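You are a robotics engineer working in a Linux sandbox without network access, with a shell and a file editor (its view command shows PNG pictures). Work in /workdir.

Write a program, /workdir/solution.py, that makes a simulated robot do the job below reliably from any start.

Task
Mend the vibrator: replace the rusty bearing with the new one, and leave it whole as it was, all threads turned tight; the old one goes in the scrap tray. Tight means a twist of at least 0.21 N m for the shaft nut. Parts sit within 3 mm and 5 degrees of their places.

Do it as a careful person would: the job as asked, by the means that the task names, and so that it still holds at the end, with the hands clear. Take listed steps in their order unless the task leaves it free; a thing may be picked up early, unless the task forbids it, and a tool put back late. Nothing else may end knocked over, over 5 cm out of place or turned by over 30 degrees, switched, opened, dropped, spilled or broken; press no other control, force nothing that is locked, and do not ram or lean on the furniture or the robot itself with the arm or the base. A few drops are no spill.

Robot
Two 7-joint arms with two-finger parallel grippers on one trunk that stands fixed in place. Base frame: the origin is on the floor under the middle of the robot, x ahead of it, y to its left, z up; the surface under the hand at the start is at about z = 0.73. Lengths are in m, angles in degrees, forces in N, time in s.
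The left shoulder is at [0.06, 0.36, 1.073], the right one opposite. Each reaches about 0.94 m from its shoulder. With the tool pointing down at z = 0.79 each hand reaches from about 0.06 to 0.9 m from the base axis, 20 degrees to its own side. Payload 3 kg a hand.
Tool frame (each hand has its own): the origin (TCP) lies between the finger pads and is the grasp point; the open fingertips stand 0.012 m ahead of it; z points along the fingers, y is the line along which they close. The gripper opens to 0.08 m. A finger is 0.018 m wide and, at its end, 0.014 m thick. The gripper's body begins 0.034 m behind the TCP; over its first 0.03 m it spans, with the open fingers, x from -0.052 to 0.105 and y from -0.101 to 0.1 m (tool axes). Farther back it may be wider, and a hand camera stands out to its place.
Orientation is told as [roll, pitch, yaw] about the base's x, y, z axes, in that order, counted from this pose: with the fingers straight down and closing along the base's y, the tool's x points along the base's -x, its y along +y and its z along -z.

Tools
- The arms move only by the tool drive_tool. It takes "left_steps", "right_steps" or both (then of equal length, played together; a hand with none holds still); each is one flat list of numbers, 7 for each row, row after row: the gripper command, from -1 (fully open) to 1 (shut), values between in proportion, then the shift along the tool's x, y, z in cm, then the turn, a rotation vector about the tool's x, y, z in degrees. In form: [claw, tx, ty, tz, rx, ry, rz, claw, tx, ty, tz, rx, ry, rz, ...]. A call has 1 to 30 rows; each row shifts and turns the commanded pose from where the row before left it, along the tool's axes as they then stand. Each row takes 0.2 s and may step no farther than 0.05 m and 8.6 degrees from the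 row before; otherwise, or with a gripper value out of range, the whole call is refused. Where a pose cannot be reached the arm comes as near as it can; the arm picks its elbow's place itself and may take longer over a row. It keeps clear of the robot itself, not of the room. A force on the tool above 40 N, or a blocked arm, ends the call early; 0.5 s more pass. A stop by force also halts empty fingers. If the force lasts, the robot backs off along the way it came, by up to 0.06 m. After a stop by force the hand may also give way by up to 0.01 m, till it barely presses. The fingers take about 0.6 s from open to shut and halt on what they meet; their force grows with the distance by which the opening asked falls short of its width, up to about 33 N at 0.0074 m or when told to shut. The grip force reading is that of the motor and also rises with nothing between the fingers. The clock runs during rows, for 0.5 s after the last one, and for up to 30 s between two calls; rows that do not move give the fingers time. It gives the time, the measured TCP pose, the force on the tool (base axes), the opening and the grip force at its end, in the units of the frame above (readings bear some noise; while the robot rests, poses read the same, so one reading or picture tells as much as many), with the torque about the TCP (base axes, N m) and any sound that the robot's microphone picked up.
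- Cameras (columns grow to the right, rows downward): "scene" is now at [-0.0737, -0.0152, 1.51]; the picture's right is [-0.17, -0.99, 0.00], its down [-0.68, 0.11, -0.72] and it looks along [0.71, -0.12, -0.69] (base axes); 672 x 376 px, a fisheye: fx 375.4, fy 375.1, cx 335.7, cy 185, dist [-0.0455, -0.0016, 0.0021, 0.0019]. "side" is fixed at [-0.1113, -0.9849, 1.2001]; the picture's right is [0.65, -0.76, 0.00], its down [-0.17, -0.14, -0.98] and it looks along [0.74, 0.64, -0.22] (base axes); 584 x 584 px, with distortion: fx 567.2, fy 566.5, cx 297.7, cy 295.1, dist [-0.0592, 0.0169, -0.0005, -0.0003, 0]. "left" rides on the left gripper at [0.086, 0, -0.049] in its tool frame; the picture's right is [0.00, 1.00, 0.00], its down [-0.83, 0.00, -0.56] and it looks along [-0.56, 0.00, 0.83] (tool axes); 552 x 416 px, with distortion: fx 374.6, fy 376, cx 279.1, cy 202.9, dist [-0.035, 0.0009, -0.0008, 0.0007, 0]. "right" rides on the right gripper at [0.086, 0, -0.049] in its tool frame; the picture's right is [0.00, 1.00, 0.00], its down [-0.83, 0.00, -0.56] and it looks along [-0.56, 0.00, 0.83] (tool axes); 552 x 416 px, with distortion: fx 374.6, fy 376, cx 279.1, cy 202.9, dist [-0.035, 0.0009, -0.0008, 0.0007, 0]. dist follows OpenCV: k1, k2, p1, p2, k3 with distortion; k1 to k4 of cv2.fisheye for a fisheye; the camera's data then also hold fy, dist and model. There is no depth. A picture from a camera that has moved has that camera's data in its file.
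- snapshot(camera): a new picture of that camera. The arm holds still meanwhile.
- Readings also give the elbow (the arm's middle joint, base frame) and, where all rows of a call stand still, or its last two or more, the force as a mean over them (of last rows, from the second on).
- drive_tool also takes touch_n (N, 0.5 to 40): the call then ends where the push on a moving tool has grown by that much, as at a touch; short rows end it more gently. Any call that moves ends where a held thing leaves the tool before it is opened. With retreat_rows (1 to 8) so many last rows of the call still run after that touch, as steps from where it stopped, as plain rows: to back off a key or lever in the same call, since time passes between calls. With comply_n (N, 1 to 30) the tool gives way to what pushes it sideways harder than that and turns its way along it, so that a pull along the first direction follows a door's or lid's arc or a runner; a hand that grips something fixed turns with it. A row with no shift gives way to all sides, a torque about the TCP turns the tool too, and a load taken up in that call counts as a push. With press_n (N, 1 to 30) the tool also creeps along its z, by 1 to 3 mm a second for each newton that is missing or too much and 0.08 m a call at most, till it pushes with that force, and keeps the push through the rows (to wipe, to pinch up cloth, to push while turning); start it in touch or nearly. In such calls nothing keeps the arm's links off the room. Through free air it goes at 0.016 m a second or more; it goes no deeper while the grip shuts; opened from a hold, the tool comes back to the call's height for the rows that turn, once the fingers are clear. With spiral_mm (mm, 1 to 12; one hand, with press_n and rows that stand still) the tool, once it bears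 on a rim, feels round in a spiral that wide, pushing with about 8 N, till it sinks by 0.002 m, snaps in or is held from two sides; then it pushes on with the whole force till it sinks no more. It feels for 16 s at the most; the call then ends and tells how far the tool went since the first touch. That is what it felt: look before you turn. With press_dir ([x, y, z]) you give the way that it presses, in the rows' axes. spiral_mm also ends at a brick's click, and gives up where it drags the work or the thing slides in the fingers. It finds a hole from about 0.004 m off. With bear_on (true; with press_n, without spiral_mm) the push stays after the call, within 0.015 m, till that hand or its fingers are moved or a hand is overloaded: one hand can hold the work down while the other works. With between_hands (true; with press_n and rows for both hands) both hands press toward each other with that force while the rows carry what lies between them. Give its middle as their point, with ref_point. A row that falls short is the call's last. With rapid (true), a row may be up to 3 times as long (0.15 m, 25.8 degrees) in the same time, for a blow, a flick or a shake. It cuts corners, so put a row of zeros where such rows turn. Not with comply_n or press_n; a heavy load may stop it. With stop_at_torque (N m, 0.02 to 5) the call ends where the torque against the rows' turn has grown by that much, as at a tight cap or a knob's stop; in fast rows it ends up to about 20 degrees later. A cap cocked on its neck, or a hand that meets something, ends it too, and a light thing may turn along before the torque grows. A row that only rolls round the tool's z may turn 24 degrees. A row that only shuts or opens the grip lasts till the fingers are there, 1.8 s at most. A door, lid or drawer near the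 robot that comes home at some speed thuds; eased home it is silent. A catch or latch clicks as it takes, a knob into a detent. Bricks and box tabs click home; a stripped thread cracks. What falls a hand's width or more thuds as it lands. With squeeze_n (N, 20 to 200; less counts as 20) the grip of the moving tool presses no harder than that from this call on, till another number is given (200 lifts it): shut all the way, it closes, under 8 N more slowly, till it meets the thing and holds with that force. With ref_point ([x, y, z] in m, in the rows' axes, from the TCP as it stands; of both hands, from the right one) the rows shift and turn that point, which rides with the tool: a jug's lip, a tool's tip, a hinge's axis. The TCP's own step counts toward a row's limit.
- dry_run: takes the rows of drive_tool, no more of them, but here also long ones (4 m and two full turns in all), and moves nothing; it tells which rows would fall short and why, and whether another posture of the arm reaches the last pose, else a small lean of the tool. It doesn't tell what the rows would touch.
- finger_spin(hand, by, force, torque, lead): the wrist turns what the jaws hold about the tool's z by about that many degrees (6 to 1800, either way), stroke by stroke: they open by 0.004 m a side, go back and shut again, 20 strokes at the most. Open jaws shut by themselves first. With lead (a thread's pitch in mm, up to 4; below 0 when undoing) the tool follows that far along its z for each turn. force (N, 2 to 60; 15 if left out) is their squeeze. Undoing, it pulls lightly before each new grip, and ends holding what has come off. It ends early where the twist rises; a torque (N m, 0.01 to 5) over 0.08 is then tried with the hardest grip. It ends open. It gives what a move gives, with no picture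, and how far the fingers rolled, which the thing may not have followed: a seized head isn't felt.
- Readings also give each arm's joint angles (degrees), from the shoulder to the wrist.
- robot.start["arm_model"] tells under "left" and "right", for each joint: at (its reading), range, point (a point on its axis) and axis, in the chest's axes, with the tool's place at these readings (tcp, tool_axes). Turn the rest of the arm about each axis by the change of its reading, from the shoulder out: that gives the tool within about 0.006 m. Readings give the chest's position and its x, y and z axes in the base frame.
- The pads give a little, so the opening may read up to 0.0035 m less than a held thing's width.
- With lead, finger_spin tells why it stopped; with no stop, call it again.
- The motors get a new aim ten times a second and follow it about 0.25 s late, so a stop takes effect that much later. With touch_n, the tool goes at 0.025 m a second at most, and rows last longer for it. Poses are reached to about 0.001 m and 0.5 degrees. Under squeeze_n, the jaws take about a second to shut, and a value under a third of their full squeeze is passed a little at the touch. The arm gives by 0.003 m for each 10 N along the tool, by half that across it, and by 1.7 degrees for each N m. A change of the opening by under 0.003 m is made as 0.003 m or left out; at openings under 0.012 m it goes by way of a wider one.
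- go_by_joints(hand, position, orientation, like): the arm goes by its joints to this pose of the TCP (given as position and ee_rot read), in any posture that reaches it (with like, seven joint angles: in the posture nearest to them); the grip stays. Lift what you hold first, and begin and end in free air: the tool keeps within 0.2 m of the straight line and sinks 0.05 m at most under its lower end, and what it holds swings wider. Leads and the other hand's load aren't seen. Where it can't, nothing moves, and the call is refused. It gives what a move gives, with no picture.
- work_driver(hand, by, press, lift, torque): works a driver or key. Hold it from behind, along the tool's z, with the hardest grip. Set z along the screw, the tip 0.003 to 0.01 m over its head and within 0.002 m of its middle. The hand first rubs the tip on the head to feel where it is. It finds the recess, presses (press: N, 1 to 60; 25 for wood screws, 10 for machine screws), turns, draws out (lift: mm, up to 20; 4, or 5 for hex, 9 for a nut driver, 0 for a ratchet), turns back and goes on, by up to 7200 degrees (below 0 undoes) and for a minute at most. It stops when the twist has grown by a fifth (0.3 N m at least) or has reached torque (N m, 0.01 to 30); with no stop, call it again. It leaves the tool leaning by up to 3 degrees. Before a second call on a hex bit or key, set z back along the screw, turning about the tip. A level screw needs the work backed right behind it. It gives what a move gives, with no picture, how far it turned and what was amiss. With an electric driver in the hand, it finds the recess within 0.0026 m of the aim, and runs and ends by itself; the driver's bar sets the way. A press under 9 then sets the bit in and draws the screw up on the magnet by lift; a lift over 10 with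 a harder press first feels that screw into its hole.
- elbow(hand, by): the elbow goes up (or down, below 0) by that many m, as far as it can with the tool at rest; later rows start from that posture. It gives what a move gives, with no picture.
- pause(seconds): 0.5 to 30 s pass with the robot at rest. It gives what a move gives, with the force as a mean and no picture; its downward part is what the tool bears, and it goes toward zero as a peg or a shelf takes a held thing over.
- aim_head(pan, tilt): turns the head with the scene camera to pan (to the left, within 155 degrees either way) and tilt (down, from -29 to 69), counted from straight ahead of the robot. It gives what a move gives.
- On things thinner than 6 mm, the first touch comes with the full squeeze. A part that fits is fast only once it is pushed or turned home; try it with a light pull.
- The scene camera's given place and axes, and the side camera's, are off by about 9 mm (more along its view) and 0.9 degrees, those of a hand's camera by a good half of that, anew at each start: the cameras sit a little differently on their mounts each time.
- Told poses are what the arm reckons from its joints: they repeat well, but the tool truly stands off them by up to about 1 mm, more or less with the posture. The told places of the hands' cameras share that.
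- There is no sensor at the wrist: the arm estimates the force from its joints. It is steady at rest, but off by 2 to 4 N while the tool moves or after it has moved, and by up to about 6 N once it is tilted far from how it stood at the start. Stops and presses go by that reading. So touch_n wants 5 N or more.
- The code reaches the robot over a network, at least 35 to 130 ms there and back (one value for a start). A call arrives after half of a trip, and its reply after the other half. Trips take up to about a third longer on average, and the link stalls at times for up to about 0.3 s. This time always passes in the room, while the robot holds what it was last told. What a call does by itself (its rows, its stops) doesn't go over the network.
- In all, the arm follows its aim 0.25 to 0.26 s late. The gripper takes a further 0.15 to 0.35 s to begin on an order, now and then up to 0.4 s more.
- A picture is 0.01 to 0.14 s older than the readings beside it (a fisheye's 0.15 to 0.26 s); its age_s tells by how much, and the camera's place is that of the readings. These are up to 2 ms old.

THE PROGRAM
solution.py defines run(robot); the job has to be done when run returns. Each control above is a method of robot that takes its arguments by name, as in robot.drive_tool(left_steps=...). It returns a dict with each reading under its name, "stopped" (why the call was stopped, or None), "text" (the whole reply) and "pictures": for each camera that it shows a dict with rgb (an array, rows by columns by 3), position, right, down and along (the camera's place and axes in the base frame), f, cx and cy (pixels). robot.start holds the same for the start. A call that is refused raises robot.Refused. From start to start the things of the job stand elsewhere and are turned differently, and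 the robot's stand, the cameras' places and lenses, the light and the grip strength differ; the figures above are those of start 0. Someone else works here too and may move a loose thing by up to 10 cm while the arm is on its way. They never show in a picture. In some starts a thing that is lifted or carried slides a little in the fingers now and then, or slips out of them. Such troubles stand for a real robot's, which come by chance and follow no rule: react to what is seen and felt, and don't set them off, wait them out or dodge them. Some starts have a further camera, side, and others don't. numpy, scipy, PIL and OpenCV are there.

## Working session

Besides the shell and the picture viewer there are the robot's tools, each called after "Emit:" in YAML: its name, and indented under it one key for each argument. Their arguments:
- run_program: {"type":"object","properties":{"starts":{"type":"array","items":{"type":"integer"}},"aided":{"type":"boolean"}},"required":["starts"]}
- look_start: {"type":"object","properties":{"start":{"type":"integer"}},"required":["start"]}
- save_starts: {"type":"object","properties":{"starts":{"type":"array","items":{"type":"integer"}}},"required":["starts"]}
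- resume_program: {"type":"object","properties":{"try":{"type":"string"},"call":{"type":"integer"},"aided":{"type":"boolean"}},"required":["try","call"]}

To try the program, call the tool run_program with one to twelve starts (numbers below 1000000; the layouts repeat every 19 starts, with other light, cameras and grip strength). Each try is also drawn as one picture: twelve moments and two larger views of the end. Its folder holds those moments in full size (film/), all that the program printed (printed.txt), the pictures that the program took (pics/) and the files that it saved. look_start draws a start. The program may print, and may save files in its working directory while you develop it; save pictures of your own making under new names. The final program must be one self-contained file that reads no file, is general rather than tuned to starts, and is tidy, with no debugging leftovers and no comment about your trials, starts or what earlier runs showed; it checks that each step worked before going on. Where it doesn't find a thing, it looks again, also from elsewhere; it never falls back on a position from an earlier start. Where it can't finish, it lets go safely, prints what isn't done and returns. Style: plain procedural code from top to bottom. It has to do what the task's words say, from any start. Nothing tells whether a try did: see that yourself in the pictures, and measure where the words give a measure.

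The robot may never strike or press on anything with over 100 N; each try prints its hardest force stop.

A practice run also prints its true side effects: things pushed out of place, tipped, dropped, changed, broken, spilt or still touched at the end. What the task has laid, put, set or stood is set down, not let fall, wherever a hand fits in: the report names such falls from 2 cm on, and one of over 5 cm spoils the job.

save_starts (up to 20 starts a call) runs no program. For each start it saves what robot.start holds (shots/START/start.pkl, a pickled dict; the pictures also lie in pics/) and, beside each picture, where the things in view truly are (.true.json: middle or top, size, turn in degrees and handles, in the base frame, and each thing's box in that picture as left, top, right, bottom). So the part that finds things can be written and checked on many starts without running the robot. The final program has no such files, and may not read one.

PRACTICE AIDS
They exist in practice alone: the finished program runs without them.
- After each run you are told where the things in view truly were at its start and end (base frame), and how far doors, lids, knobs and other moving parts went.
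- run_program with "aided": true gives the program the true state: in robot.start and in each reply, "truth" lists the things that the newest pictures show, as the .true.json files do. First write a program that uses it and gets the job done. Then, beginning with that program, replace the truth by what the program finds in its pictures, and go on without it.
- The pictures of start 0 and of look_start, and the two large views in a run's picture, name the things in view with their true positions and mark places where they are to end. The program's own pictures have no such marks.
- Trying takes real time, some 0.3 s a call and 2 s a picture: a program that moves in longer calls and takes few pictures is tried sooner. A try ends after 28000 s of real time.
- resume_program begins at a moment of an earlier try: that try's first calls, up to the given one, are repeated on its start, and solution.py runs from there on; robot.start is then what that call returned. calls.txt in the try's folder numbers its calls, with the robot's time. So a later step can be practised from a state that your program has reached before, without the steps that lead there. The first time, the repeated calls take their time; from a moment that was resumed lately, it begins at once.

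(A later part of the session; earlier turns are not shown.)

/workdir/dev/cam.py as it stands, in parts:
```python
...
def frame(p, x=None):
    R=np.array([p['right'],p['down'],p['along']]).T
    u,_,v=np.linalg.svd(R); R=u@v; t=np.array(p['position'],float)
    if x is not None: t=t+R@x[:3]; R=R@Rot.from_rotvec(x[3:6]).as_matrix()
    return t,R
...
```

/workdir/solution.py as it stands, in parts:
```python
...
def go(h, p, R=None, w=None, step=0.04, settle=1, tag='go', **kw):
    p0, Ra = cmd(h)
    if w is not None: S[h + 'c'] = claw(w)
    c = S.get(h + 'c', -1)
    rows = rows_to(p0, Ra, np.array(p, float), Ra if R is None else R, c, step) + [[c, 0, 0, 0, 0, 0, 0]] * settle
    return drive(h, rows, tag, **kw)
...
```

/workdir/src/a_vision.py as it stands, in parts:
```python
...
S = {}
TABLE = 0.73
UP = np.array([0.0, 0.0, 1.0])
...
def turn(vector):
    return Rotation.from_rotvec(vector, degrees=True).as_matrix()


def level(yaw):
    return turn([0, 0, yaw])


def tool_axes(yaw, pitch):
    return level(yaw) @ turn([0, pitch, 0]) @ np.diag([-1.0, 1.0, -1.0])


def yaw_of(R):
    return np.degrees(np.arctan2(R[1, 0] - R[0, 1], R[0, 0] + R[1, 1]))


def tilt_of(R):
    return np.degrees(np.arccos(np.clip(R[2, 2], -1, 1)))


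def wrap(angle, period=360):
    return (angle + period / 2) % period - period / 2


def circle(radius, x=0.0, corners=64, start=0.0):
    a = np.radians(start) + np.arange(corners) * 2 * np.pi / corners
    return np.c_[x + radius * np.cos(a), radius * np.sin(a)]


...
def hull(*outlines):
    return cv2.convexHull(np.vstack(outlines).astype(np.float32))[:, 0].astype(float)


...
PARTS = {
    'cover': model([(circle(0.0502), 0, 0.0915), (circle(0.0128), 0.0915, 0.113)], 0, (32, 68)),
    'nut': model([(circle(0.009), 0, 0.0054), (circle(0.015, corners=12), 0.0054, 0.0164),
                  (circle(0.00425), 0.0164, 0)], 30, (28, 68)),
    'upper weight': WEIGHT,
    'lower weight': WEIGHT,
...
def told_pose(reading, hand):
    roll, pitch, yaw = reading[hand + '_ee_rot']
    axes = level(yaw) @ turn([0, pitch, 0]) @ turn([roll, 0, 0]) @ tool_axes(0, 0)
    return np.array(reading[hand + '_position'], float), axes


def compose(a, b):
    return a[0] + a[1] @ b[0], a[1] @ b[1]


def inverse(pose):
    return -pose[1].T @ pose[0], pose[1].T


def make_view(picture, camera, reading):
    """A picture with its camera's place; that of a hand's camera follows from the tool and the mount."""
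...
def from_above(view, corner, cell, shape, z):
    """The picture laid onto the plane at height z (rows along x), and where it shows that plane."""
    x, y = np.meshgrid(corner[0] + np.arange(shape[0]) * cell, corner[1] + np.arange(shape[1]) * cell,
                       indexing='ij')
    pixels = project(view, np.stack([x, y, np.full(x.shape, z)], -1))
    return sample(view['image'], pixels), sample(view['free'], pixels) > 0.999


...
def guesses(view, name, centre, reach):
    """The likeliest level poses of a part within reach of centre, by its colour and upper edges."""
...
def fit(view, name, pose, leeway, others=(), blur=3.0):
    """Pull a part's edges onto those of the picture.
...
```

```bash
cd /workdir/src; cat > b_motion.py <<'E'


# ---------------------------------------------------------------- moving the arms

SIDE = {'right': 1, 'left': -1}
CARRY = TABLE + 0.22


def call(control, **arguments):
    try:
        reply = getattr(S['robot'], control)(**arguments)
    except S['robot'].Refused as refusal:
        raise RuntimeError(f'the robot refused {control}: {refusal}')
    S['now'].update(reply)
    return reply


def look(camera):
    return make_view(call('snapshot', camera=camera)['pictures'][camera], camera, S['now'])


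def tool(hand):
    return told_pose(S['now'], hand)


def shoulder(hand):
    return np.array(S['now']['chest position']) + [0.06, -0.36 * SIDE[hand], 0]


def bearing(hand, point):
    x, y = point[:2] - shoulder(hand)[:2]
    return np.degrees(np.arctan2(y, x))


def mid_yaw(hand, point):
    """The tool's yaw at this point with the wrist midway between its stops."""
    return bearing(hand, point) + 45 * SIDE[hand]


def wrist_yaw(hand, pose):
    middle = mid_yaw(hand, pose[0])
    return middle + wrap(np.degrees(np.arctan2(-pose[1][0, 1], pose[1][1, 1])) - middle)


def lean(pose):
    return 180 - tilt_of(pose[1])


def raised(pose, by):
    return pose[0] + UP * by, pose[1]


def at_height(pose, z):
    return raised(pose, z - pose[0][2])


def rows_between(hand, start, goal, step, swing=8.0):
    """Rows from one pose to another; where the tool's lean changes, the way bows toward the shoulder."""
    yaw0, yaw1 = wrist_yaw(hand, start), wrist_yaw(hand, goal)
    rest = level(-yaw0) @ start[1]
    tip = Rotation.from_matrix(rest.T @ level(-yaw1) @ goal[1]).as_rotvec(degrees=True)
    inward = (shoulder(hand) - (start[0] + goal[0]) / 2) * [1, 1, 0]
    bow = np.clip(min(0.005 * (np.linalg.norm(tip) - 12), np.linalg.norm(inward) - 0.5), 0, None)
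    count = int(max((np.linalg.norm(goal[0] - start[0]) + 3 * bow) / step,
                    np.hypot(yaw1 - yaw0, np.linalg.norm(tip)) / swing)) + 1
    poses = [(start[0] + (goal[0] - start[0]) * t + inward / np.linalg.norm(inward) * bow * np.sin(np.pi * t),
              level(yaw0 + (yaw1 - yaw0) * t) @ rest @ turn(tip * t)) for t in np.linspace(0, 1, count + 1)]
    steps = [compose(inverse(a), b) for a, b in zip(poses, poses[1:])]
    return [[S['claw'][hand], *shift * 100, *Rotation.from_matrix(R).as_rotvec(degrees=True)]
            for shift, R in steps]


def still(hand, count=1):
    return [[S['claw'][hand], 0, 0, 0, 0, 0, 0]] * count


def flat(rows):
    return [float(number) for row in rows for number in row]


def drive(hand, rows, **options):
    """Play rows and keep track of the commanded pose. Returns whether an asked-for stop ended them."""
    for first in range(0, len(rows), 30):
        some = rows[first:first + 30]
        reply = call('drive_tool', **{hand + '_steps': flat(some)}, **options)
        stopped = reply['stopped'] or ''
        last = re.search(r'row (\d+)', stopped)
        for row in some[:int(last[1]) - 1 if last else None]:
            S['aim'][hand] = compose(S['aim'][hand], (np.array(row[1:4]) / 100, turn(row[4:])))
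        S['heard'] += re.findall(r'heard: (.*)', reply['text'])
        if "row's line" in stopped:
            S['aim'][hand] = tool(hand)[0], S['aim'][hand][1]
        elif stopped or 'out of reach' in reply['text'] or 'press_n' in options:
            S['aim'][hand] = tool(hand)
        if 'asked' in stopped:
            return True
        if stopped:
            raise RuntimeError(stopped)
    return False


def move(hand, goal, step=0.04, **options):
    touched = drive(hand, rows_between(hand, S['aim'][hand], goal, step) + still(hand), **options)
    if not touched and not options and np.linalg.norm(tool(hand)[0] - goal[0]) > 0.01:
        raise RuntimeError(f'the {hand} arm fell short')
    return touched


def settle(hand, goal):
    """Go to a pose, and take up what friction in the joints leaves of the way."""
    move(hand, goal)
    for _ in range(2):
        p, R = tool(hand)
        askew = np.degrees(Rotation.from_matrix(R.T @ goal[1]).magnitude()) > 0.8
        if np.linalg.norm((goal[0] - p)[:2]) < 0.0005 and abs(goal[0][2] - p[2]) < 0.001 and not askew:
            break
        S['aim'][hand] = goal[0] + 0.7 * (p - goal[0]), R if askew else goal[1]
        move(hand, goal)


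def feel(hand, z, force=8, step=0.003):
    """Go straight up or down to height z; returns whether something stopped the tool on the way."""
    return move(hand, at_height(S['aim'][hand], z), step, touch_n=force)


def rise(hand, z):
    if S['aim'][hand][0][2] < z - 0.002:
        move(hand, at_height(S['aim'][hand], z))


def travel(hand, goal, height=CARRY):
    """Up, across and down to the goal."""
    if 'cover' in S['stack'] or 'cover' in S['held']:
        height = max(height, CARRY + (0.07 if 'cover' in S['held'] else 0.02))
    rise(hand, height)
    move(hand, at_height(goal, max(height, goal[0][2])))
    if goal[0][2] < height:
        move(hand, goal)


def claw_for(opening):
    return float(np.clip(1 - opening / 0.04, -1, 1))


def jaws(hand, opening):
    S['claw'][hand] = claw_for(opening)
    drive(hand, still(hand, 2))


def park(hand):
    point = shoulder(hand) + [0.36, -0.2 * SIDE[hand], 0.04]
    if np.linalg.norm(S['aim'][hand][0] - point) > 0.02:
        travel(hand, (point, tool_axes(bearing(hand, point), 0)))


# ---------------------------------------------------------------- room for the hands

MAP_CORNER, MAP_CELL, MAP_SHAPE = np.array([0.1, -0.9]), 0.005, (240, 360)


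def cells(points):
    index = np.round((points[..., :2] - MAP_CORNER) / MAP_CELL).astype(np.int32)
    return np.clip(index, 0, np.array(MAP_SHAPE, np.int32) - 1)


def grown(grid, by):
    size = 2 * round(by / MAP_CELL) + 1
    return cv2.dilate(grid, cv2.getStructuringElement(cv2.MORPH_ELLIPSE, (size, size)))


def terrain(without, margin):
    """A map of the heights of all that stands on the table but one part, grown sideways by margin."""
    top = S['leaflet'].copy()

    def add(outline, z, filled=True):
        layer = np.zeros_like(top)
        corners = [np.ascontiguousarray(cells(outline)[:, ::-1])]
        cv2.fillPoly(layer, corners, z) if filled else cv2.polylines(layer, corners, True, z)
        np.maximum(top, layer, out=top)

    for radius, height in ((0.113, 0.015), (0.078, 0.087), (0.01, STUD_TOP - TABLE)):
        add(S['axis'][:2] + circle(radius), TABLE + height)
    for name, (p, R) in S['at'].items():
        if name != without:
            points = p + PARTS[name]['points'] @ R.T
            add(hull(points[:, :2]), points[:, 2].max(), filled=name != 'tray')
    return grown(top, margin)


def block(xs, ys, zs):
    spans = [np.linspace(a, b, int(abs(b - a) / 0.012) + 2) for a, b in (xs, ys, zs)]
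    return np.stack(np.meshgrid(*spans), -1).reshape(-1, 3)


HAND = np.vstack([block((-0.022, 0.022), (-0.102, 0.102), (-0.034, -0.045)),
                  block((-0.032, 0.032), (-0.102, 0.102), (-0.06, -0.1)),
                  block((-0.052, -0.03), (-0.03, 0.03), (-0.045, -0.075)),
                  block((0.03, 0.106), (-0.025, 0.025), (-0.034, -0.075)),
                  block((-0.05, 0.05), (-0.05, 0.05), (-0.11, -0.16))])


def wrist_centre(hand, pose):
    behind = pose[0] - 0.207 * pose[1][:, 2]
    inward = shoulder(hand) - behind
    inward -= pose[1][:, 2] * (inward @ pose[1][:, 2])
    return behind + 0.088 * inward / np.linalg.norm(inward)


def in_reach(hand, pose, spare=0.012):
    """Whether the arm gets to this pose with so much length to spare and the wrist off its stops."""
    stretch = np.linalg.norm(wrist_centre(hand, pose) - shoulder(hand))
    twist = abs(wrist_yaw(hand, pose) - mid_yaw(hand, pose[0]))
    toward = pose[1][:2, 2] @ level(bearing(hand, pose[0]))[:2, 0]
    return 0.3 < stretch < 0.719 - spare and twist < 145 and toward > -0.25


def has_room(hand, pose, opening, room, load=np.zeros((0, 3))):
    """Whether hand, forearm and load (points in the tool's frame) stay above the map room."""
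    finger = np.vstack([block((-0.009, 0.009), (0, 0.014), (0.012, -0.01)),
                        block((-0.011, 0.011), (0.012, 0.036), (-0.028, -0.034))]) + [0, opening / 2, 0]
    wrist = wrist_centre(hand, pose)
    arm = block((-0.2, 0.05), (-0.05, 0.05), (-0.075, -0.07)) @ level(bearing(hand, wrist)).T + wrist
    points = np.vstack([np.vstack([HAND, finger, finger * [1, -1, 1], load]) @ pose[1].T + pose[0], arm])
    return bool((points[:, 2] > room[tuple(cells(points).T)] + 0.004).all())


def free_spots(name, wish):
    """Bare places on the table with space around them for a hand, the nearest to wish first."""
    spots = np.argwhere(S['bare'][::4, ::4]) * 4 * MAP_CELL + MAP_CORNER
    others = [(S['axis'], 0.21)] + [(pose[0], 0.2 if {name, other} & {'cover', 'tray'} else 0.125)
                                    for other, pose in S['at'].items() if other != name]
    for point, gap in others:
        spots = spots[np.linalg.norm(spots - point[:2], axis=1) > gap]
    spots = spots[np.argsort(np.linalg.norm(spots - wish[:2], axis=1))]
    return np.c_[spots, np.full(len(spots), TABLE)]
E
cat > c_job.py <<'E'


# ---------------------------------------------------------------- looking around

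STUD_TOP = TABLE + 0.161
SEAT = {'cover': 0.080, 'nut': 0.143, 'upper weight': 0.131, 'lower weight': 0.119, 'spacer': 0.107,
        'old bearing': 0.087, 'new bearing': 0.087}
GOOD_FIT = 0.45


def head_view():
    """A picture of the table from the head, with both arms out of the way."""
    for hand in SIDE:
        park(hand)
    view = look('scene')
    view['eye'] = view['eye'] + S['head shift']
    return view


def survey():
    """Find the motor, the tray and the new bearing roughly, and map the leaflet and the bare table."""
    for pan, tilt in ((0, 47), (15, 42), (-15, 52)):
        call('aim_head', pan=pan, tilt=tilt)
        call('pause', seconds=0.5)
        view = head_view()
        image, seen = from_above(view, (0.45, -0.35), MAP_CELL, (100, 140), TABLE)
        S['white']['scene'] = np.median(image[seen], axis=0)
        for name, z in (('cover', TABLE + SEAT['cover']), ('tray', TABLE), ('new bearing', TABLE)):
            found = guesses(view, name, np.array([0.7, 0, z]), 0.55)
            if found and found[0][1] > 0.4:
                S['at'][name] = found[0][0]
        if len(S['at']) == 3:
            break
    if 'cover' not in S['at']:
        raise RuntimeError('the motor is not to be seen')
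    S['axis'] = S['at']['cover'][0]
    map_table(view)
    S['main'] = min(SIDE, key=lambda hand: np.linalg.norm(shoulder(hand) - S['axis']) - 0.02 * SIDE[hand])
    hand = use(S['main'])
    rough = S['axis']
    pose = spot_part(hand, 'cover', rough, 0.13)
    if pose is None:
        raise RuntimeError('the hand camera does not show the cover')
    S['head shift'] = pose[0] - rough
    view['eye'] = view['eye'] + S['head shift']
    S['at'] = {name: (p + S['head shift'], R) for name, (p, R) in S['at'].items()}
    S['axis'] = pose[0]
    map_table(view)


def map_table(view):
    image, seen = from_above(view, MAP_CORNER, MAP_CELL, MAP_SHAPE, TABLE)
    shade = cv2.GaussianBlur(image / S['white']['scene'], (0, 0), 1.2)
    x, y = np.indices(MAP_SHAPE) * MAP_CELL + (MAP_CORNER - S['axis'][:2])[:, None, None]
    white = seen & (shade.min(2) > 1.3) & (x > -0.1) & (np.abs(y) < 0.7)
    white = cv2.morphologyEx(white.astype(np.uint8), cv2.MORPH_OPEN, np.ones((3, 3)))
    count, labels, stats, _ = cv2.connectedComponentsWithStats(grown(white, 0.01))
    S['leaflet'] = np.zeros(MAP_SHAPE, np.float32)
    for label in range(1, count):
        if stats[label, cv2.CC_STAT_AREA] * MAP_CELL ** 2 > 0.02:
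            outline = hull(np.argwhere((labels == label) & (white > 0))[:, ::-1])
            cv2.fillConvexPoly(S['leaflet'], outline.astype(np.int32), TABLE + 0.27)
    grey = seen & (shade.min(2) > 0.68) & (shade.max(2) < 1.4) & (np.ptp(shade, axis=2) < 0.15)
    near = (x > -0.36) & (x < 0.02) & (np.abs(y) < 0.55)
    S['bare'] = near & (grown((~grey).astype(np.uint8), 0.06) == 0) & (grown(S['leaflet'], 0.16) == 0)


def camera_on(hand, point, distance, yaw, pitch=0):
    """The tool pose from which the hand's camera looks at a point."""
    R = tool_axes(yaw, pitch)
    return point - R @ (np.array([0.086, 0, -0.049]) + distance * np.array([-0.56, 0, 0.83])), R


def use(hand):
    """Put the other arm aside; at a hand's first use, learn how its camera sits."""
    park('left' if hand == 'right' else 'right')
    side = SIDE[hand]
    for attempt in range(3):
        if hand in S['white']:
            return hand
        room = terrain(None, 0.14)
        spots = np.argwhere(S['bare'] & (room < TABLE + 0.04)) * MAP_CELL + MAP_CORNER
        wish = (S['axis'][0] - 0.2 - 0.04 * attempt, -side * (0.2 + 0.08 * attempt))
        centre = np.r_[spots[np.linalg.norm(spots - wish, axis=1).argmin()], TABLE]
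        ahead = bearing(hand, centre)
        S['claw'][hand] = -1
        views = []
        for distance, yaw, pitch in ((0.3, 0, 0), (0.17, -20, 0), (0.17, 80, 0), (0.18, 170, 0),
                                     (0.18, 120, 42), (0.3, 120, 42)):
            goal = camera_on(hand, centre, distance, ahead + side * yaw, pitch)
            move(hand, goal) if views else travel(hand, goal)
            views.append(look(hand))
        if fit_mount(hand, views, centre) < 0.0006:
            S['white'][hand] = np.median(np.vstack([v['image'][v['free'] > 0][::20] for v in views]), axis=0)
    if hand not in S['white']:
        raise RuntimeError(f'the {hand} camera could not be calibrated')
    return hand


def in_front(name):
    """What may hide a part that sits on the motor."""
    if name not in S['stack'] or name == 'cover':
        return []
    above = [(other, S['at'][other]) for other in S['stack'] if SEAT[other] > SEAT[name] and other in S['at']]
    return above + [('shaft', (np.r_[S['axis'][:2], TABLE + SEAT['old bearing']], np.eye(3)))]


def see(view, name, centre, reach):
    """The part's pose if the view shows it standing near centre; the pose is then remembered."""
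    for pose, quality in find(view, name, centre, reach, in_front(name)):
        taken = [other for other, (p, _) in S['at'].items() if other != name and other not in S['stack']
                 and other != 'tray' and np.linalg.norm(p - pose[0]) < 0.012]
        if quality > GOOD_FIT and (not taken or name in S['stack']):
            S['at'][name] = pose
            return pose
    return None


def spot_part(hand, name, centre, reach):
    """Look for a part around centre from high up, from one side and then from others."""
    for yaw in (0, 50, -50):
        target = centre + UP * PARTS[name]['height']
        goal = camera_on(hand, target, 0.36 if centre[2] < TABLE + 0.01 else 0.22, bearing(hand, centre) + yaw)
        if in_reach(hand, goal):
            travel(hand, goal)
            pose = see(look(hand), name, centre, reach)
            if pose is not None:
                return pose
    return None


def nearest_hand(point):
    return min(SIDE, key=lambda hand: np.linalg.norm(shoulder(hand) - point) - 0.15 * (hand == S['main']))


def locate(name):
    """Find a part that is not where it was thought to be."""
    last = S['at'].pop(name, (S['axis'],))[0] * [1, 1, 0] + UP * TABLE
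    if spot_part(use(nearest_hand(last)), name, last, 0.2):
        return
    for (p, _), _ in guesses(head_view(), name, np.r_[S['axis'][:2], TABLE], 0.65):
        if spot_part(use(nearest_hand(p)), name, p, 0.1):
            return
    for x, y in ((-0.25, 0), (-0.25, -0.3), (0, -0.25), (0.15, 0), (0, 0.25), (-0.25, 0.3)):
        p = np.r_[S['axis'][:2] + [x, y], TABLE]
        if spot_part(use(nearest_hand(p)), name, p, 0.25):
            return
    raise RuntimeError(f'the {name} is not to be found')


# ---------------------------------------------------------------- taking hold and setting down

# The TCP in the part's frame, the width between the fingers, and the tool's pitch at the motor:
# over the spacer and the bearing an upright hand would meet the end of the shaft.
GRIP = {'cover': ([0, 0, 0.107], 0.0255, 0), 'nut': ([0, 0, 0.016], 0.0285, 0),
        'upper weight': ([0.0115, 0, 0.0135], 0.0525, 0), 'lower weight': ([0.0115, 0, 0.0135], 0.0525, 0),
        'spacer': ([0, 0, 0.0135], 0.027, 42),
        'old bearing': ([0, 0, 0.021], 0.04, 42), 'new bearing': ([0, 0, 0.021], 0.04, 42)}


def open_width(name):
    return min(GRIP[name][1] + 0.024, 0.08)


def grip_pose(name, pose, yaw, pitch):
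    return pose[0] + pose[1] @ GRIP[name][0] + UP * 0.003 * pitch / 42, tool_axes(yaw, pitch)


def motor_yaw(name):
    """The tool's yaw for taking a part off the motor and putting it on."""
    hand = S['main']
    if 'weight' in name:
        middle = mid_yaw(hand, S['axis'])
        return middle + wrap(S['weight yaw'] + 90 - middle, 180)
    return 125 * SIDE[hand] if GRIP[name][2] else 0


def holds(hand, name):
    return abs(S['now'][hand + '_opening'] - GRIP[name][1]) < 0.005 and S['now'][hand + '_gripper_force'] > 10


def close_on(hand, name):
    jaws(hand, 0)
    if not holds(hand, name):
        jaws(hand, open_width(name))
        raise RuntimeError(f'the fingers missed the {name}')
    S['held'] = {name: (hand, compose(inverse(tool(hand)), S['at'][name]))}


def let_go(hand, name):
    S['at'][name] = compose(tool(hand), S['held'][name][1])
    S['held'] = {}
    jaws(hand, open_width(name))


def check_hold(hand, name):
    """Measure how the part lies in the fingers; returns that pose in the tool's frame."""
    if not holds(hand, name):
        raise RuntimeError(f'the {name} has left the fingers')
    view = look(hand)
    p, R = compose(tool(hand), S['held'][name][1])
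    pose, quality = fit(view, name, (p, R), [1.5, 1.5, 0.3, 0.5, 0.5, 3])
    position, axes = tool(hand)
    starts = [(p, R)]
    if quality < 0.65:
        starts += [(position + turn(a * axes[:, 1]) @ (p - position) + axes @ [x, 0, z], turn(a * axes[:, 1]) @ R)
                   for a in (0, -10, 10) for x in (0, -0.005, 0.005) for z in (0, 0.005, 0.01)]
    slid, slid_quality = max((fit(view, name, start, [3, 3, 3, 5, 5, 5], blur=6) for start in starts),
                             key=lambda result: result[1])
    if slid_quality > quality + 0.07:
        pose, quality = slid, slid_quality
    if quality < GOOD_FIT:
        raise RuntimeError(f'it is not clear how the {name} lies in the fingers')
    S['held'] = {name: (hand, compose(inverse(tool(hand)), pose))}
    return S['held'][name][1]


def choose_grip(name, choices):
    """The first of the choices (hand, yaw, pitch) that is in reach and has room."""
    for margin in (0.03, 0.012, 0.005):
        room = terrain(name, margin)
        for hand, yaw, pitch in choices:
            goal = grip_pose(name, S['at'][name], yaw, pitch)
            if in_reach(hand, goal) and has_room(hand, goal, open_width(name), room):
                return hand, yaw, pitch
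    return None


def pick_up(name, hand, yaw, pitch):
    """Take a part off the table; returns False where it has been moved and needs another plan."""
    use(hand)
    S['claw'][hand] = claw_for(open_width(name))
    planned = S['at'][name]
    travel(hand, raised(grip_pose(name, planned, yaw, pitch), 0.06))
    pose = see(look(hand), name, planned[0], 0.12)
    if pose is None:
        locate(name)
        return False
    turned = wrap(yaw_of(pose[1]) - yaw_of(planned[1]), PARTS[name]['period']) if name[-3:] in 'ghting' else 0
    if np.linalg.norm(pose[0] - planned[0]) > 0.012 or abs(turned) > 12:
        return False
    if name == 'nut':
        turned = wrap(yaw_of(pose[1]) - yaw, 30)
    goal = grip_pose(name, pose, yaw + turned, pitch)
    settle(hand, raised(goal, 0.03))
    for force in (8, 12):
        if not feel(hand, goal[0][2], force, 0.004) or tool(hand)[0][2] < goal[0][2] + 0.002:
            break
    else:
        raise RuntimeError(f'the fingers met something above the {name}')
    close_on(hand, name)
    return True


def lower_onto(hand, name, z):
    """Lower the held part till it stands on a surface at height z, and let go."""
    rest = z + (tool(hand)[0] - compose(tool(hand), S['held'][name][1])[0])[2]
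    for force in (7, 11):
        if not feel(hand, rest - 0.012, force):
            raise RuntimeError(f'nothing bears the {name}')
        if tool(hand)[0][2] < rest + 0.003:
            break
    if tool(hand)[0][2] > rest + 0.012:
        raise RuntimeError(f'something lies under the {name}')
    let_go(hand, name)
    move(hand, raised(S['aim'][hand], 0.06))


def set_down(name, wish, yaws=(), both=False):
    """Stand the held part on a free place near wish, turned to one of yaws if the arm can do that."""
    hand, held = S['held'][name]
    room = terrain(name, 0.03)
    present = yaw_of(compose(S['aim'][hand], held)[1])
    spots = free_spots(name, wish)[:80]
    for yaw, spot in ((yaw, spot) for yaw in [*yaws, present, present + 45, present - 45] for spot in spots):
        goal = compose((spot, level(yaw)), inverse(held))
        shared = not both or all(np.linalg.norm((spot - shoulder(h))[:2]) < 0.7 for h in SIDE)
        if shared and in_reach(hand, goal, 0.03) and has_room(hand, goal, open_width(name), room):
            break
    else:
        raise RuntimeError(f'there is no place for the {name}')
    travel(hand, raised(goal, 0.022))
    lower_onto(hand, name, TABLE)
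    if see(look(hand), name, spot, 0.12) is None:
        locate(name)


def yaw_choices(name, hand, pitch):
    """Tool yaws at which the part can be gripped where it lies, the handiest first."""
    p, R = S['at'][name]
    best = bearing(hand, p) + 160 * SIDE[hand] if pitch else mid_yaw(hand, p)
    yaws = yaw_of(R) + (np.array([90, 270]) if 'weight' in name else np.arange(0, 360, 15))
    return sorted(yaws, key=lambda yaw: abs(wrap(yaw - best)))


def restage(name):
    """Move a part to where the main arm can take it in the way that the motor needs."""
    hands = sorted(SIDE, key=lambda hand: hand != S['main'])
    grip = choose_grip(name, [(hand, yaw, pitch) for pitch in (0, 20, 35) for hand in hands
                              for yaw in yaw_choices(name, hand, pitch)])
    if grip is None:
        raise RuntimeError(f'no hand can get at the {name}')
    if pick_up(name, *grip):
        home, present = yaw_of(S['home'][name][1]), yaw_of(S['at'][name][1])
        period = PARTS[name]['period'] or 30
        wanted = present + wrap(home - present, period)
        set_down(name, S['axis'] - [0.23, 0, 0], (wanted, wanted + period, (wanted + present) / 2),
                 both=grip[0] != S['main'])


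# ---------------------------------------------------------------- the nut

def nut_stroke(hand, start, by, swing=22.5, **options):
    """Grip the nut at tool yaw start and turn it by that angle, anticlockwise if above 0."""
    p = S['aim'][hand][0]
    back = start - wrist_yaw(hand, S['aim'][hand])
    rows = []
    if abs(back) > 1:
        S['claw'][hand] = claw_for(0.04)
        count = int(abs(back) / 22.5) + 1
        rows += still(hand) + [[S['claw'][hand], 0, 0, 0, 0, 0, -back / count]] * count + still(hand)
    S['claw'][hand] = 1
    drive(hand, rows + still(hand))
    if not holds(hand, 'nut'):
        raise RuntimeError('the fingers missed the nut')
    count = int(abs(by) / swing - 0.01) + 1
    return drive(hand, [[1, 0, 0, 0, 0, 0, -by / count]] * count + still(hand, 2), **options)


def stroke_ends(hand, nut_yaw):
    """The ends of the wrist's stroke, with the nut's corners in the grooves of the pads at both."""
    low = mid_yaw(hand, S['axis']) - 135
    low += wrap(nut_yaw - low, 30)
    return low, low + 270


def nut_height(hand, turns):
    settle(hand, (S['axis'] * [1, 1, 0] + UP * (TABLE + SEAT['nut'] + 0.016 + 0.00125 * turns), S['aim'][hand][1]))


def unscrew(hand):
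    """Turn the nut till a light pull lifts it off its thread."""
    low, high = stroke_ends(hand, yaw_of(S['at']['nut'][1]))
    for stroke in range(16):
        turns = min(0.75 * stroke, 5.6)
        move(hand, at_height(S['aim'][hand], TABLE + SEAT['nut'] + 0.0165 + 0.00125 * turns))
        nut_stroke(hand, low, high - low, 12 if stroke == 0 else 22.5)
        if stroke >= 7:
            S['at']['nut'] = raised(S['home']['nut'], 0.007)
            close_on(hand, 'nut')
            if not feel(hand, tool(hand)[0][2] + 0.008, 7, 0.002):
                return
            S['held'] = {}
    raise RuntimeError('the nut does not come off')


def twist(hand):
    return S['now'][hand + '_moment'][2]


def tighten(hand):
    """Run the nut down and turn it tight; returns the twist that it bore."""
    low, high = stroke_ends(hand, wrist_yaw(hand, S['aim'][hand]))
    base = TABLE + SEAT['nut'] + 0.0165
    for stroke in range(16):
        jaws(hand, 0.04)
        move(hand, at_height(S['aim'][hand], base + max(0.007 - 0.00094 * (stroke + 0.5), 0)))
        if stroke < 6:
            nut_stroke(hand, high, low - high)
            continue
        nut_stroke(hand, high, -6)
        free = twist(hand)
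        while wrist_yaw(hand, S['aim'][hand]) > low + 40:
            left = wrist_yaw(hand, S['aim'][hand]) - low - 30
            count = int(left / 8) + 1
            drive(hand, [[1, 0, 0, 0, 0, 0, left / count]] * count + still(hand, 2), stop_at_torque=0.2)
            drive(hand, [[1, 0, 0, 0, 0, 0, 2]] + still(hand, 2))
            print('TW', stroke, wrist_yaw(hand, S['aim'][hand]), free, twist(hand))
            if twist(hand) - free > 0.15:
                for _ in range(12):
                    if twist(hand) - free > 0.36:
                        return twist(hand) - free
                    drive(hand, [[1, 0, 0, 0, 0, 0, 3]] + still(hand, 2))
                    print('TW+', wrist_yaw(hand, S['aim'][hand]), twist(hand))
    raise RuntimeError('the nut does not come tight')


# ---------------------------------------------------------------- the steps of the job

def take_off(name):
    """Take the topmost part off the motor and stand it on the table."""
    hand = use(S['main'])
    seat = np.r_[S['axis'][:2], TABLE + SEAT[name]]
    S['claw'][hand] = claw_for(open_width(name))
    if name == 'nut':
        travel(hand, raised(grip_pose(name, (seat, np.eye(3)), 0, 0), 0.05))
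        view = look(hand)
        weight = see(view, name, seat, 0.01) and see(view, 'upper weight', seat - UP * 0.012, 0.004)
        if not weight:
            raise RuntimeError('nut and weights are not to be seen')
        S['weight yaw'] = yaw_of(weight[1])
    yaw = motor_yaw(name)
    expected = S['at'].get(name, (seat, level(S['weight yaw'])))
    goal = grip_pose(name, expected, yaw, GRIP[name][2])
    travel(hand, at_height(goal, max(goal[0][2], STUD_TOP) + 0.025))
    settle(hand, S['aim'][hand])
    for force in (8, 12):
        if not feel(hand, goal[0][2], force, 0.004) or tool(hand)[0][2] < goal[0][2] + 0.002:
            break
    else:
        raise RuntimeError(f'the fingers met something above the {name}')
    pose = see(look(hand), name, seat, 0.006)
    if pose is None:
        raise RuntimeError(f'the {name} is not to be seen on the motor')
    S['home'][name] = pose[0], level(S['weight yaw']) if 'weight' in name else pose[1]
    if 'weight' in name:
        yaw += wrap(yaw_of(pose[1]) - S['weight yaw'])
    settle(hand, grip_pose(name, pose, yaw, GRIP[name][2]))
    if name == 'nut':
        S['axis'] = pose[0]
        unscrew(hand)
    else:
        close_on(hand, name)
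    clear = tool(hand)[0][2] + STUD_TOP + 0.008 - compose(tool(hand), S['held'][name][1])[0][2]
    if name == 'cover':
        move(hand, raised(S['aim'][hand], 0.016), 0.002, touch_n=40)
    for force in (12, 18):
        if not feel(hand, clear, force, 0.005):
            break
    else:
        raise RuntimeError(f'the {name} sticks on the shaft')
    S['stack'].remove(name)
    side = SIDE[hand]
    if name == 'old bearing':
        S['home']['new bearing'] = S['home'][name]
        set_down(name, np.array([S['axis'][0] - 0.23, 0]), both=True)
    else:
        set_down(name, S['axis'][:2] + ([-0.18, -0.36 * side] if name == 'cover' else [-0.23, -0.14 * side]))


def tray_goal(hand, held):
    """A tool pose that stands the held bearing inside the tray, or None."""
    p, R = S['at']['tray']
    load = held[0] + PARTS['old bearing']['points'][::4] @ held[1].T
    grip_yaw = wrist_yaw(hand, compose((p, np.eye(3)), inverse(held)))
    pitch = lean(inverse(held))
    best = bearing(hand, p) + 172 * SIDE[hand] if pitch > 10 else mid_yaw(hand, p)
    offsets = sorted(block((-0.04, 0.04), (-0.025, 0.025), (0.004, 0.004))[::2], key=np.linalg.norm)
    for margin, spare in ((0.015, 0.015), (0.01, 0.008), (0.005, 0.004)):
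        room = terrain('old bearing', margin)
        for change in (0, -15, 15, -30, 30, -45, 45, -60, 60, -90, 90):
            for offset in offsets:
                goal = compose((p + R @ offset, level(best + change - grip_yaw)), inverse(held))
                if in_reach(hand, goal, spare) and has_room(hand, goal, open_width('old bearing'), room, load):
                    return goal
    return None


def in_tray(name):
    x, y, _ = compose(inverse(S['at']['tray']), S['at'][name])[0]
    return abs(x) < 0.07 and abs(y) < 0.05


def scrap(name):
    """Lay the rusty bearing in the tray."""
    for _ in range(4):
        hand = min(SIDE, key=lambda hand: np.linalg.norm(shoulder(hand) - S['at']['tray'][0]))
        if spot_part(use(hand), 'tray', S['at']['tray'][0], 0.15) is None:
            locate('tray')
        grips = []
        for pitch in (0, 20, 35):
            grip = choose_grip(name, [(hand, yaw, pitch) for yaw in yaw_choices(name, hand, pitch)])
            if grip:
                goal = tray_goal(hand, compose(inverse(grip_pose(name, S['at'][name], *grip[1:])), S['at'][name]))
                grips += [(not in_reach(hand, goal, 0.02), grip)] if goal else []
        if not grips:
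            raise RuntimeError('the tray is out of reach')
        grip = next((grip for tight, grip in grips if not tight), grips[-1][1])
        if pick_up(name, *grip):
            break
    for _ in range(3):
        tray = S['at']['tray']
        goal = tray_goal(hand, S['held'][name][1])
        if goal is None:
            raise RuntimeError('the tray is out of reach')
        travel(hand, raised(goal, 0.17))
        if see(look(hand), 'tray', tray[0], 0.12) is None:
            raise RuntimeError('the tray is not to be seen')
        if np.linalg.norm(S['at']['tray'][0] - tray[0]) < 0.004:
            break
    move(hand, raised(goal, 0.04))
    lower_onto(hand, name, TABLE + 0.004)
    if see(look(hand), name, S['at'][name][0], 0.03) is None or not in_tray(name):
        raise RuntimeError('the old bearing is not to be seen in the tray')


def fitting_grips(name):
    """The grips with which the main arm can carry a part from the table straight onto the motor."""
    hand, yaw, pitch = S['main'], motor_yaw(name), GRIP[name][2]
    if name in ('cover', 'nut', 'spacer'):
        return [(hand, yaw + change, pitch) for change in (0, 30, -30, 60, -60, 90, -90, 120, -120)]
    turned = wrap(yaw_of(S['at'][name][1]) - yaw_of(S['home'][name][1]), PARTS[name]['period'])
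    return [(hand, yaw + turned, pitch)] if 'weight' in name or abs(turned) < 25 else []


def seat_goal(hand, name, held):
    """The tool pose that puts the held part at its home."""
    p, R = S['home'][name]
    turned = wrap(wrist_yaw(hand, compose((p, R), inverse(held))) - motor_yaw(name))
    if name == 'cover':
        R = level(yaw_of(compose(tool(hand), held)[1]))
    elif name in ('nut', 'spacer'):
        R = level(-turned) @ R
    elif name == 'new bearing':
        R = level(wrap(turned, 180) - turned) @ R
    else:
        R = level(1.5) @ R
    return compose((p, R), inverse(held))


def put_on(name):
    """Fetch a part from the table and fit it to the motor."""
    hand = S['main']
    for _ in range(8):
        grip = choose_grip(name, fitting_grips(name))
        if grip is None:
            restage(name)
        elif pick_up(name, *grip):
            break
    else:
        raise RuntimeError(f'the {name} could not be picked up')
    over = STUD_TOP + 0.005 - S['home'][name][0][2]
    travel(hand, raised(seat_goal(hand, name, S['held'][name][1]), over + 0.008))
    short = {'nut': 0.007, 'cover': 0.012}.get(name, 0)
    for nudge in ((0, 0), (0, 0), (1, 0), (-1, 0), (0, 1), (0, -1)):
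        goal = seat_goal(hand, name, check_hold(hand, name))
        goal = goal[0] + np.r_[nudge, 0] * 0.0012, goal[1]
        settle(hand, raised(goal, over))
        for force in (7, 12):
            feel(hand, goal[0][2] + min(short, 0.007) * (name == 'nut') - 0.005, force)
            if tool(hand)[0][2] < goal[0][2] + short + 0.0015:
                break
        else:
            move(hand, raised(goal, over), 0.005)
            continue
        break
    else:
        raise RuntimeError(f'the {name} does not go onto the shaft')
    if name == 'cover':
        S['heard'] = []
        feel(hand, goal[0][2] - 0.014, 36, 0.0015)
        print('COVER', S['heard'], tool(hand)[0][2] - goal[0][2])
    let_go(hand, name)
    S['stack'].append(name)
    if name == 'nut':
        print('TIGHT', tighten(hand))
        jaws(hand, open_width(name))
    rise(hand, max(STUD_TOP, tool(hand)[0][2]) + 0.03)
    view = look(hand)
    pose = see(view, name, S['home'][name][0], 0.01)
    if name == 'nut':
        print('WEIGHT', yaw_of(see(view, 'upper weight', S['home']['upper weight'][0], 0.004)[1]) - S['weight yaw'])
    if pose is None or np.linalg.norm(pose[0] - S['home'][name][0]) > 0.0025:
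        raise RuntimeError(f'the {name} is not in its place')


def run(robot):
    S.clear()
    S.update({'robot': robot, 'now': dict(robot.start), 'mount': {}, 'white': {}, 'head shift': np.zeros(3),
              'at': {}, 'home': {}, 'held': {}, 'heard': [], 'weight yaw': 0.0, 'claw': {'left': -1, 'right': -1},
              'stack': ['old bearing', 'spacer', 'lower weight', 'upper weight', 'nut', 'cover']})
    S['aim'] = {hand: tool(hand) for hand in SIDE}
    survey()
    for name in S['stack'][::-1]:
        take_off(name)
    scrap('old bearing')
    for name in ('new bearing', 'spacer', 'lower weight', 'upper weight', 'nut', 'cover'):
        put_on(name)
    for hand in SIDE:
        park(hand)
E
cat > z_debug.py <<'E'


# ---- development only
import pickle, traceback, time as _time
np.set_printoptions(precision=4, suppress=True, linewidth=200)
_LOG = []; _N = [0]; _T = {}
_call, _see, _check_hold, _fit_mount, _run, _find = call, see, check_hold, fit_mount, run, find
def _fmt(pose): return f"{(pose[0] * 1000).round(1).tolist()} yaw {yaw_of(pose[1]):.1f} tilt {tilt_of(pose[1]):.1f}"
def _dump():
    pickle.dump(_LOG, open('log.pkl', 'wb'))
def call(control, **arguments):
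    import sys
    r = _call(control, **arguments); _N[0] += 1
    fr = sys._getframe(1); names = []
    while fr and len(names) < 4:
        n = fr.f_code.co_name
        if n not in ('drive', 'inner', 'call'): names.append(n)
        fr = fr.f_back
    head = f"#{_N[0]} [{S['now']['time_s']:.0f}] {'<'.join(names)}"
    if control == 'drive_tool':
        h = 'left' if 'left_steps' in arguments else 'right'
        opt = {k: v for k, v in arguments.items() if 'steps' not in k}
        ex = [l for l in r['text'].split('\n') if not l.startswith(('time_s', 'left_', 'right_', 'chest', 'head pan', 'stop')) and 'joints allow' not in l]
        st = (r['stopped'] or '').replace('the commanded pose', '')[:150]
        if 'changed by as much' in st: st = 'TOUCH ' + st[11:17]
        print(head, h[0], f"n={len(arguments[h + '_steps']) // 7}", opt or '', 'p', r[h + '_position'], 'e', r[h + '_ee_rot'], 'F', r[h + '_wrist_force'], 'Mz', r[h + '_moment'][2], 'o', r[h + '_opening'], 'g', r[h + '_gripper_force'], st, *ex)
    elif control == 'snapshot':
        c = arguments['camera']; print(head, 'PIC', c)
        _LOG.append(dict(n=_N[0], camera=c, now={k: v for k, v in S['now'].items() if k not in ('pictures', 'arm_model')}, picture={k: v for k, v in r['pictures'][c].items() if k != 'rgb'}, mount=dict(S['mount']), white=dict(S['white']), at=dict(S['at']), held=dict(S['held']), stack=list(S['stack']), axis=S.get('axis'), who=names, finds=[]))
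        for t in r.get('truth') or []:
            if t['name'] == 'leaflet': continue
            cc = t.get('centre', t.get('top')); key = (t['name'], tuple(cc), t['yaw'], t.get('tilt'))
            if key not in _T: _T[key] = 1; print('        T', t['name'], cc, t['yaw'], t.get('tilt'))
    else: print(head, control, arguments if control != 'dry_run' else '', r['text'][-300:] if control in ('dry_run', 'finger_spin') else '')
    return r
def find(view, name, centre, reach, others=()):
    out = _find(view, name, centre, reach, others)
    print('      find', name, ' | '.join(f'{_fmt(p)} q {q:.2f}' for p, q in out[:1]), [round(q, 2) for _, q in out[1:]])
    if _LOG: _LOG[-1]['finds'].append((name, np.array(centre), reach, out))
    return out
def check_hold(hand, name):
    before = S['held'][name][1]; out = _check_hold(hand, name); d = compose(inverse(before), out)
    print('      held', name, _fmt(compose(tool(hand), out)), 'change', _fmt(d)); return out
def fit_mount(hand, views, centre):
    told = S['mount'][hand]; out = _fit_mount(hand, views, centre); d = compose(inverse(told), S['mount'][hand])
    print('      mount', hand, f'{out * 1000:.2f}', (d[0] * 1000).round(1), Rotation.from_matrix(d[1]).as_rotvec(degrees=True).round(2)); return out
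def _trace(name):
    f = globals()[name]
    def inner(*a, **k):
        print('==', name, [x for x in a if isinstance(x, (str, int, float, np.floating))])
        return f(*a, **k)
    globals()[name] = inner
for _n in ('take_off', 'put_on', 'scrap', 'restage', 'locate', 'pick_up', 'set_down'): _trace(_n)
def run(robot):
    try: _run(robot)
    except Exception: traceback.print_exc(); print(traceback.format_exc()[-1500:])
    finally:
        _dump(); pickle.dump({k: v for k, v in S.items() if k not in ('robot', 'now')}, open('state.pkl', 'wb'))
        print('END', S['now']['time_s'], 'calls', _N[0], 'pics', len(_LOG), 'cpu', round(_time.process_time()))
E
cat > /workdir/src/mk.sh <<'E'
cd /workdir/src
if [ "$1" = final ]; then cat a_vision.py b_motion.py c_job.py > ../solution.py; else cat a_vision.py b_motion.py c_job.py z_debug.py > ../solution.py; fi
python -m pyflakes ../solution.py 2>/dev/null; python -c "import ast;ast.parse(open('/workdir/solution.py').read())"; wc -l ../solution.py
E
sh mk.sh
```

```text
1236 ../solution.py
```

Emit:
run_program:
  starts: [0]
  aided: true

```text
start 0: the program ran to its end; ended at 37 s after 26 calls; force stops 0; side effects: none; picture: runs/011_start0/film.png
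truly, at the start (base frame, m): new bearing middle [0.436, -0.072, 0.74], turned -19.0 degrees; weight cover middle [0.73, -0.15, 0.867], turned -90.0 degrees; scrap tray top [0.778, 0.143, 0.734], turned -102.0 degrees
truly, at the end (base frame, m): new bearing middle [0.436, -0.072, 0.74], turned -19.0 degrees; weight cover middle [0.73, -0.15, 0.867], turned -90.0 degrees; scrap tray top [0.778, 0.143, 0.734], turned -102.0 degrees; scrap tray middle [0.778, 0.143, 0.745], turned -102.0 degrees; leaflet middle [0.928, -0.526, 0.863], turned -94.0 degrees
, -0.3, -172.2] F [-0.9, -0.4, -0.3] Mz 0.03 o 0.08 g 0.1 
#14 [21] look<use<survey<run PIC right
        T scrap tray [0.778, 0.143, 0.745] -102.0 0
#15 [24] move<use<survey<run r n=10  p [0.478, -0.1724, 0.8141] e [0.2, 42.1, 138.2] F [-1.9, -3.2, -2.2] Mz 0.28 o 0.08 g 0.0 
#16 [24] look<use<survey<run PIC right
#17 [25] move<use<survey<run r n=5  p [0.4657, -0.1609, 0.9336] e [0.2, 42.0, 138.2] F [-0.5, -1.5, -5.0] Mz 0.07 o 0.08 g 0.0 
#18 [25] look<use<survey<run PIC right
      mount right 0.13 [  1.2   0.4 -12. ] [-0.23  0.4  -0.65]
#19 [27] move<rise<travel<spot_part r n=2  p [0.4652, -0.1614, 0.9702] e [0.2, 42.0, 138.2] F [-2.6, -1.0, -2.6] Mz 0.09 o 0.08 g 0.0 
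#20 [31] move<travel<spot_part<survey r n=17  p [0.6936, -0.1517, 1.0567] e [-0.1, 0.0, 18.1] F [-0.5, 0.1, -1.2] Mz -0.02 o 0.08 g 0.2 
#21 [31] look<spot_part<survey<run PIC right
      find cover [729.7, -149.5, 810.0] yaw 0.0 tilt 0.0 q 0.68 [0.24, 0.23, 0.15]
== take_off ['cover']
#22 [32] move<travel<take_off<run r n=4  p [0.7302, -0.1584, 0.9692] e [-0.2, 0.2, 0.0] F [0.7, -1.1, -0.9] Mz 0.23 o 0.0499 g 0.0 
#23 [34] move<travel<take_off<run r n=2  p [0.7307, -0.1584, 0.9413] e [-0.1, 0.2, 0.1] F [0.6, 0.7, 1.6] Mz -0.01 o 0.0499 g 0.0 
#24 [34] move<settle<take_off<run r n=2  p [0.7307, -0.1584, 0.9417] e [-0.1, 0.2, 0.1] F [0.5, 0.6, 1.7] Mz 0.0 o 0.0499 g 0.0 
#25 [37] move<feel<take_off<run r n=8 {'touch_n': 8} p [0.7304, -0.1583, 0.9166] e [-0.1, 0.2, 0.1] F [-1.4, 0.9, -0.7] Mz 0.1 o 0.0499 g 0.1 
#26 [37] look<take_off<run<run PIC right
      find cover [729.6, -150.0, 810.0] yaw 0.0 tilt 0.0 q 0.34 []
Traceback (most recent call last):
  File "solution.py", line 1232, in run
    try: _run(robot)
         ~~~~^^^^^^^
  File "solution.py", line 1172, in run
    take_off(name)
    ~~~~~~~~^^^^^^
  File "solution.py", line 1228, in inner
    return f(*a, **k)
  File "solution.py", line 1011, in take_off
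    raise RuntimeError(f'the {name} is not to be seen on the motor')
RuntimeError: the cover is not to be seen on the motor
Traceback (most recent call last):
  File "solution.py", line 1232, in run
    try: _run(robot)
         ~~~~^^^^^^^
  File "solution.py", line 1172, in run
    take_off(name)
    ~~~~~~~~^^^^^^
  File "solution.py", line 1228, in inner
    return f(*a, **k)
  File "solution.py", line 1011, in take_off
    raise RuntimeError(f'the {name} is not to be seen on the motor')
RuntimeError: the cover is not to be seen on the motor

END 36.7 calls 26 pics 9 cpu 2
```

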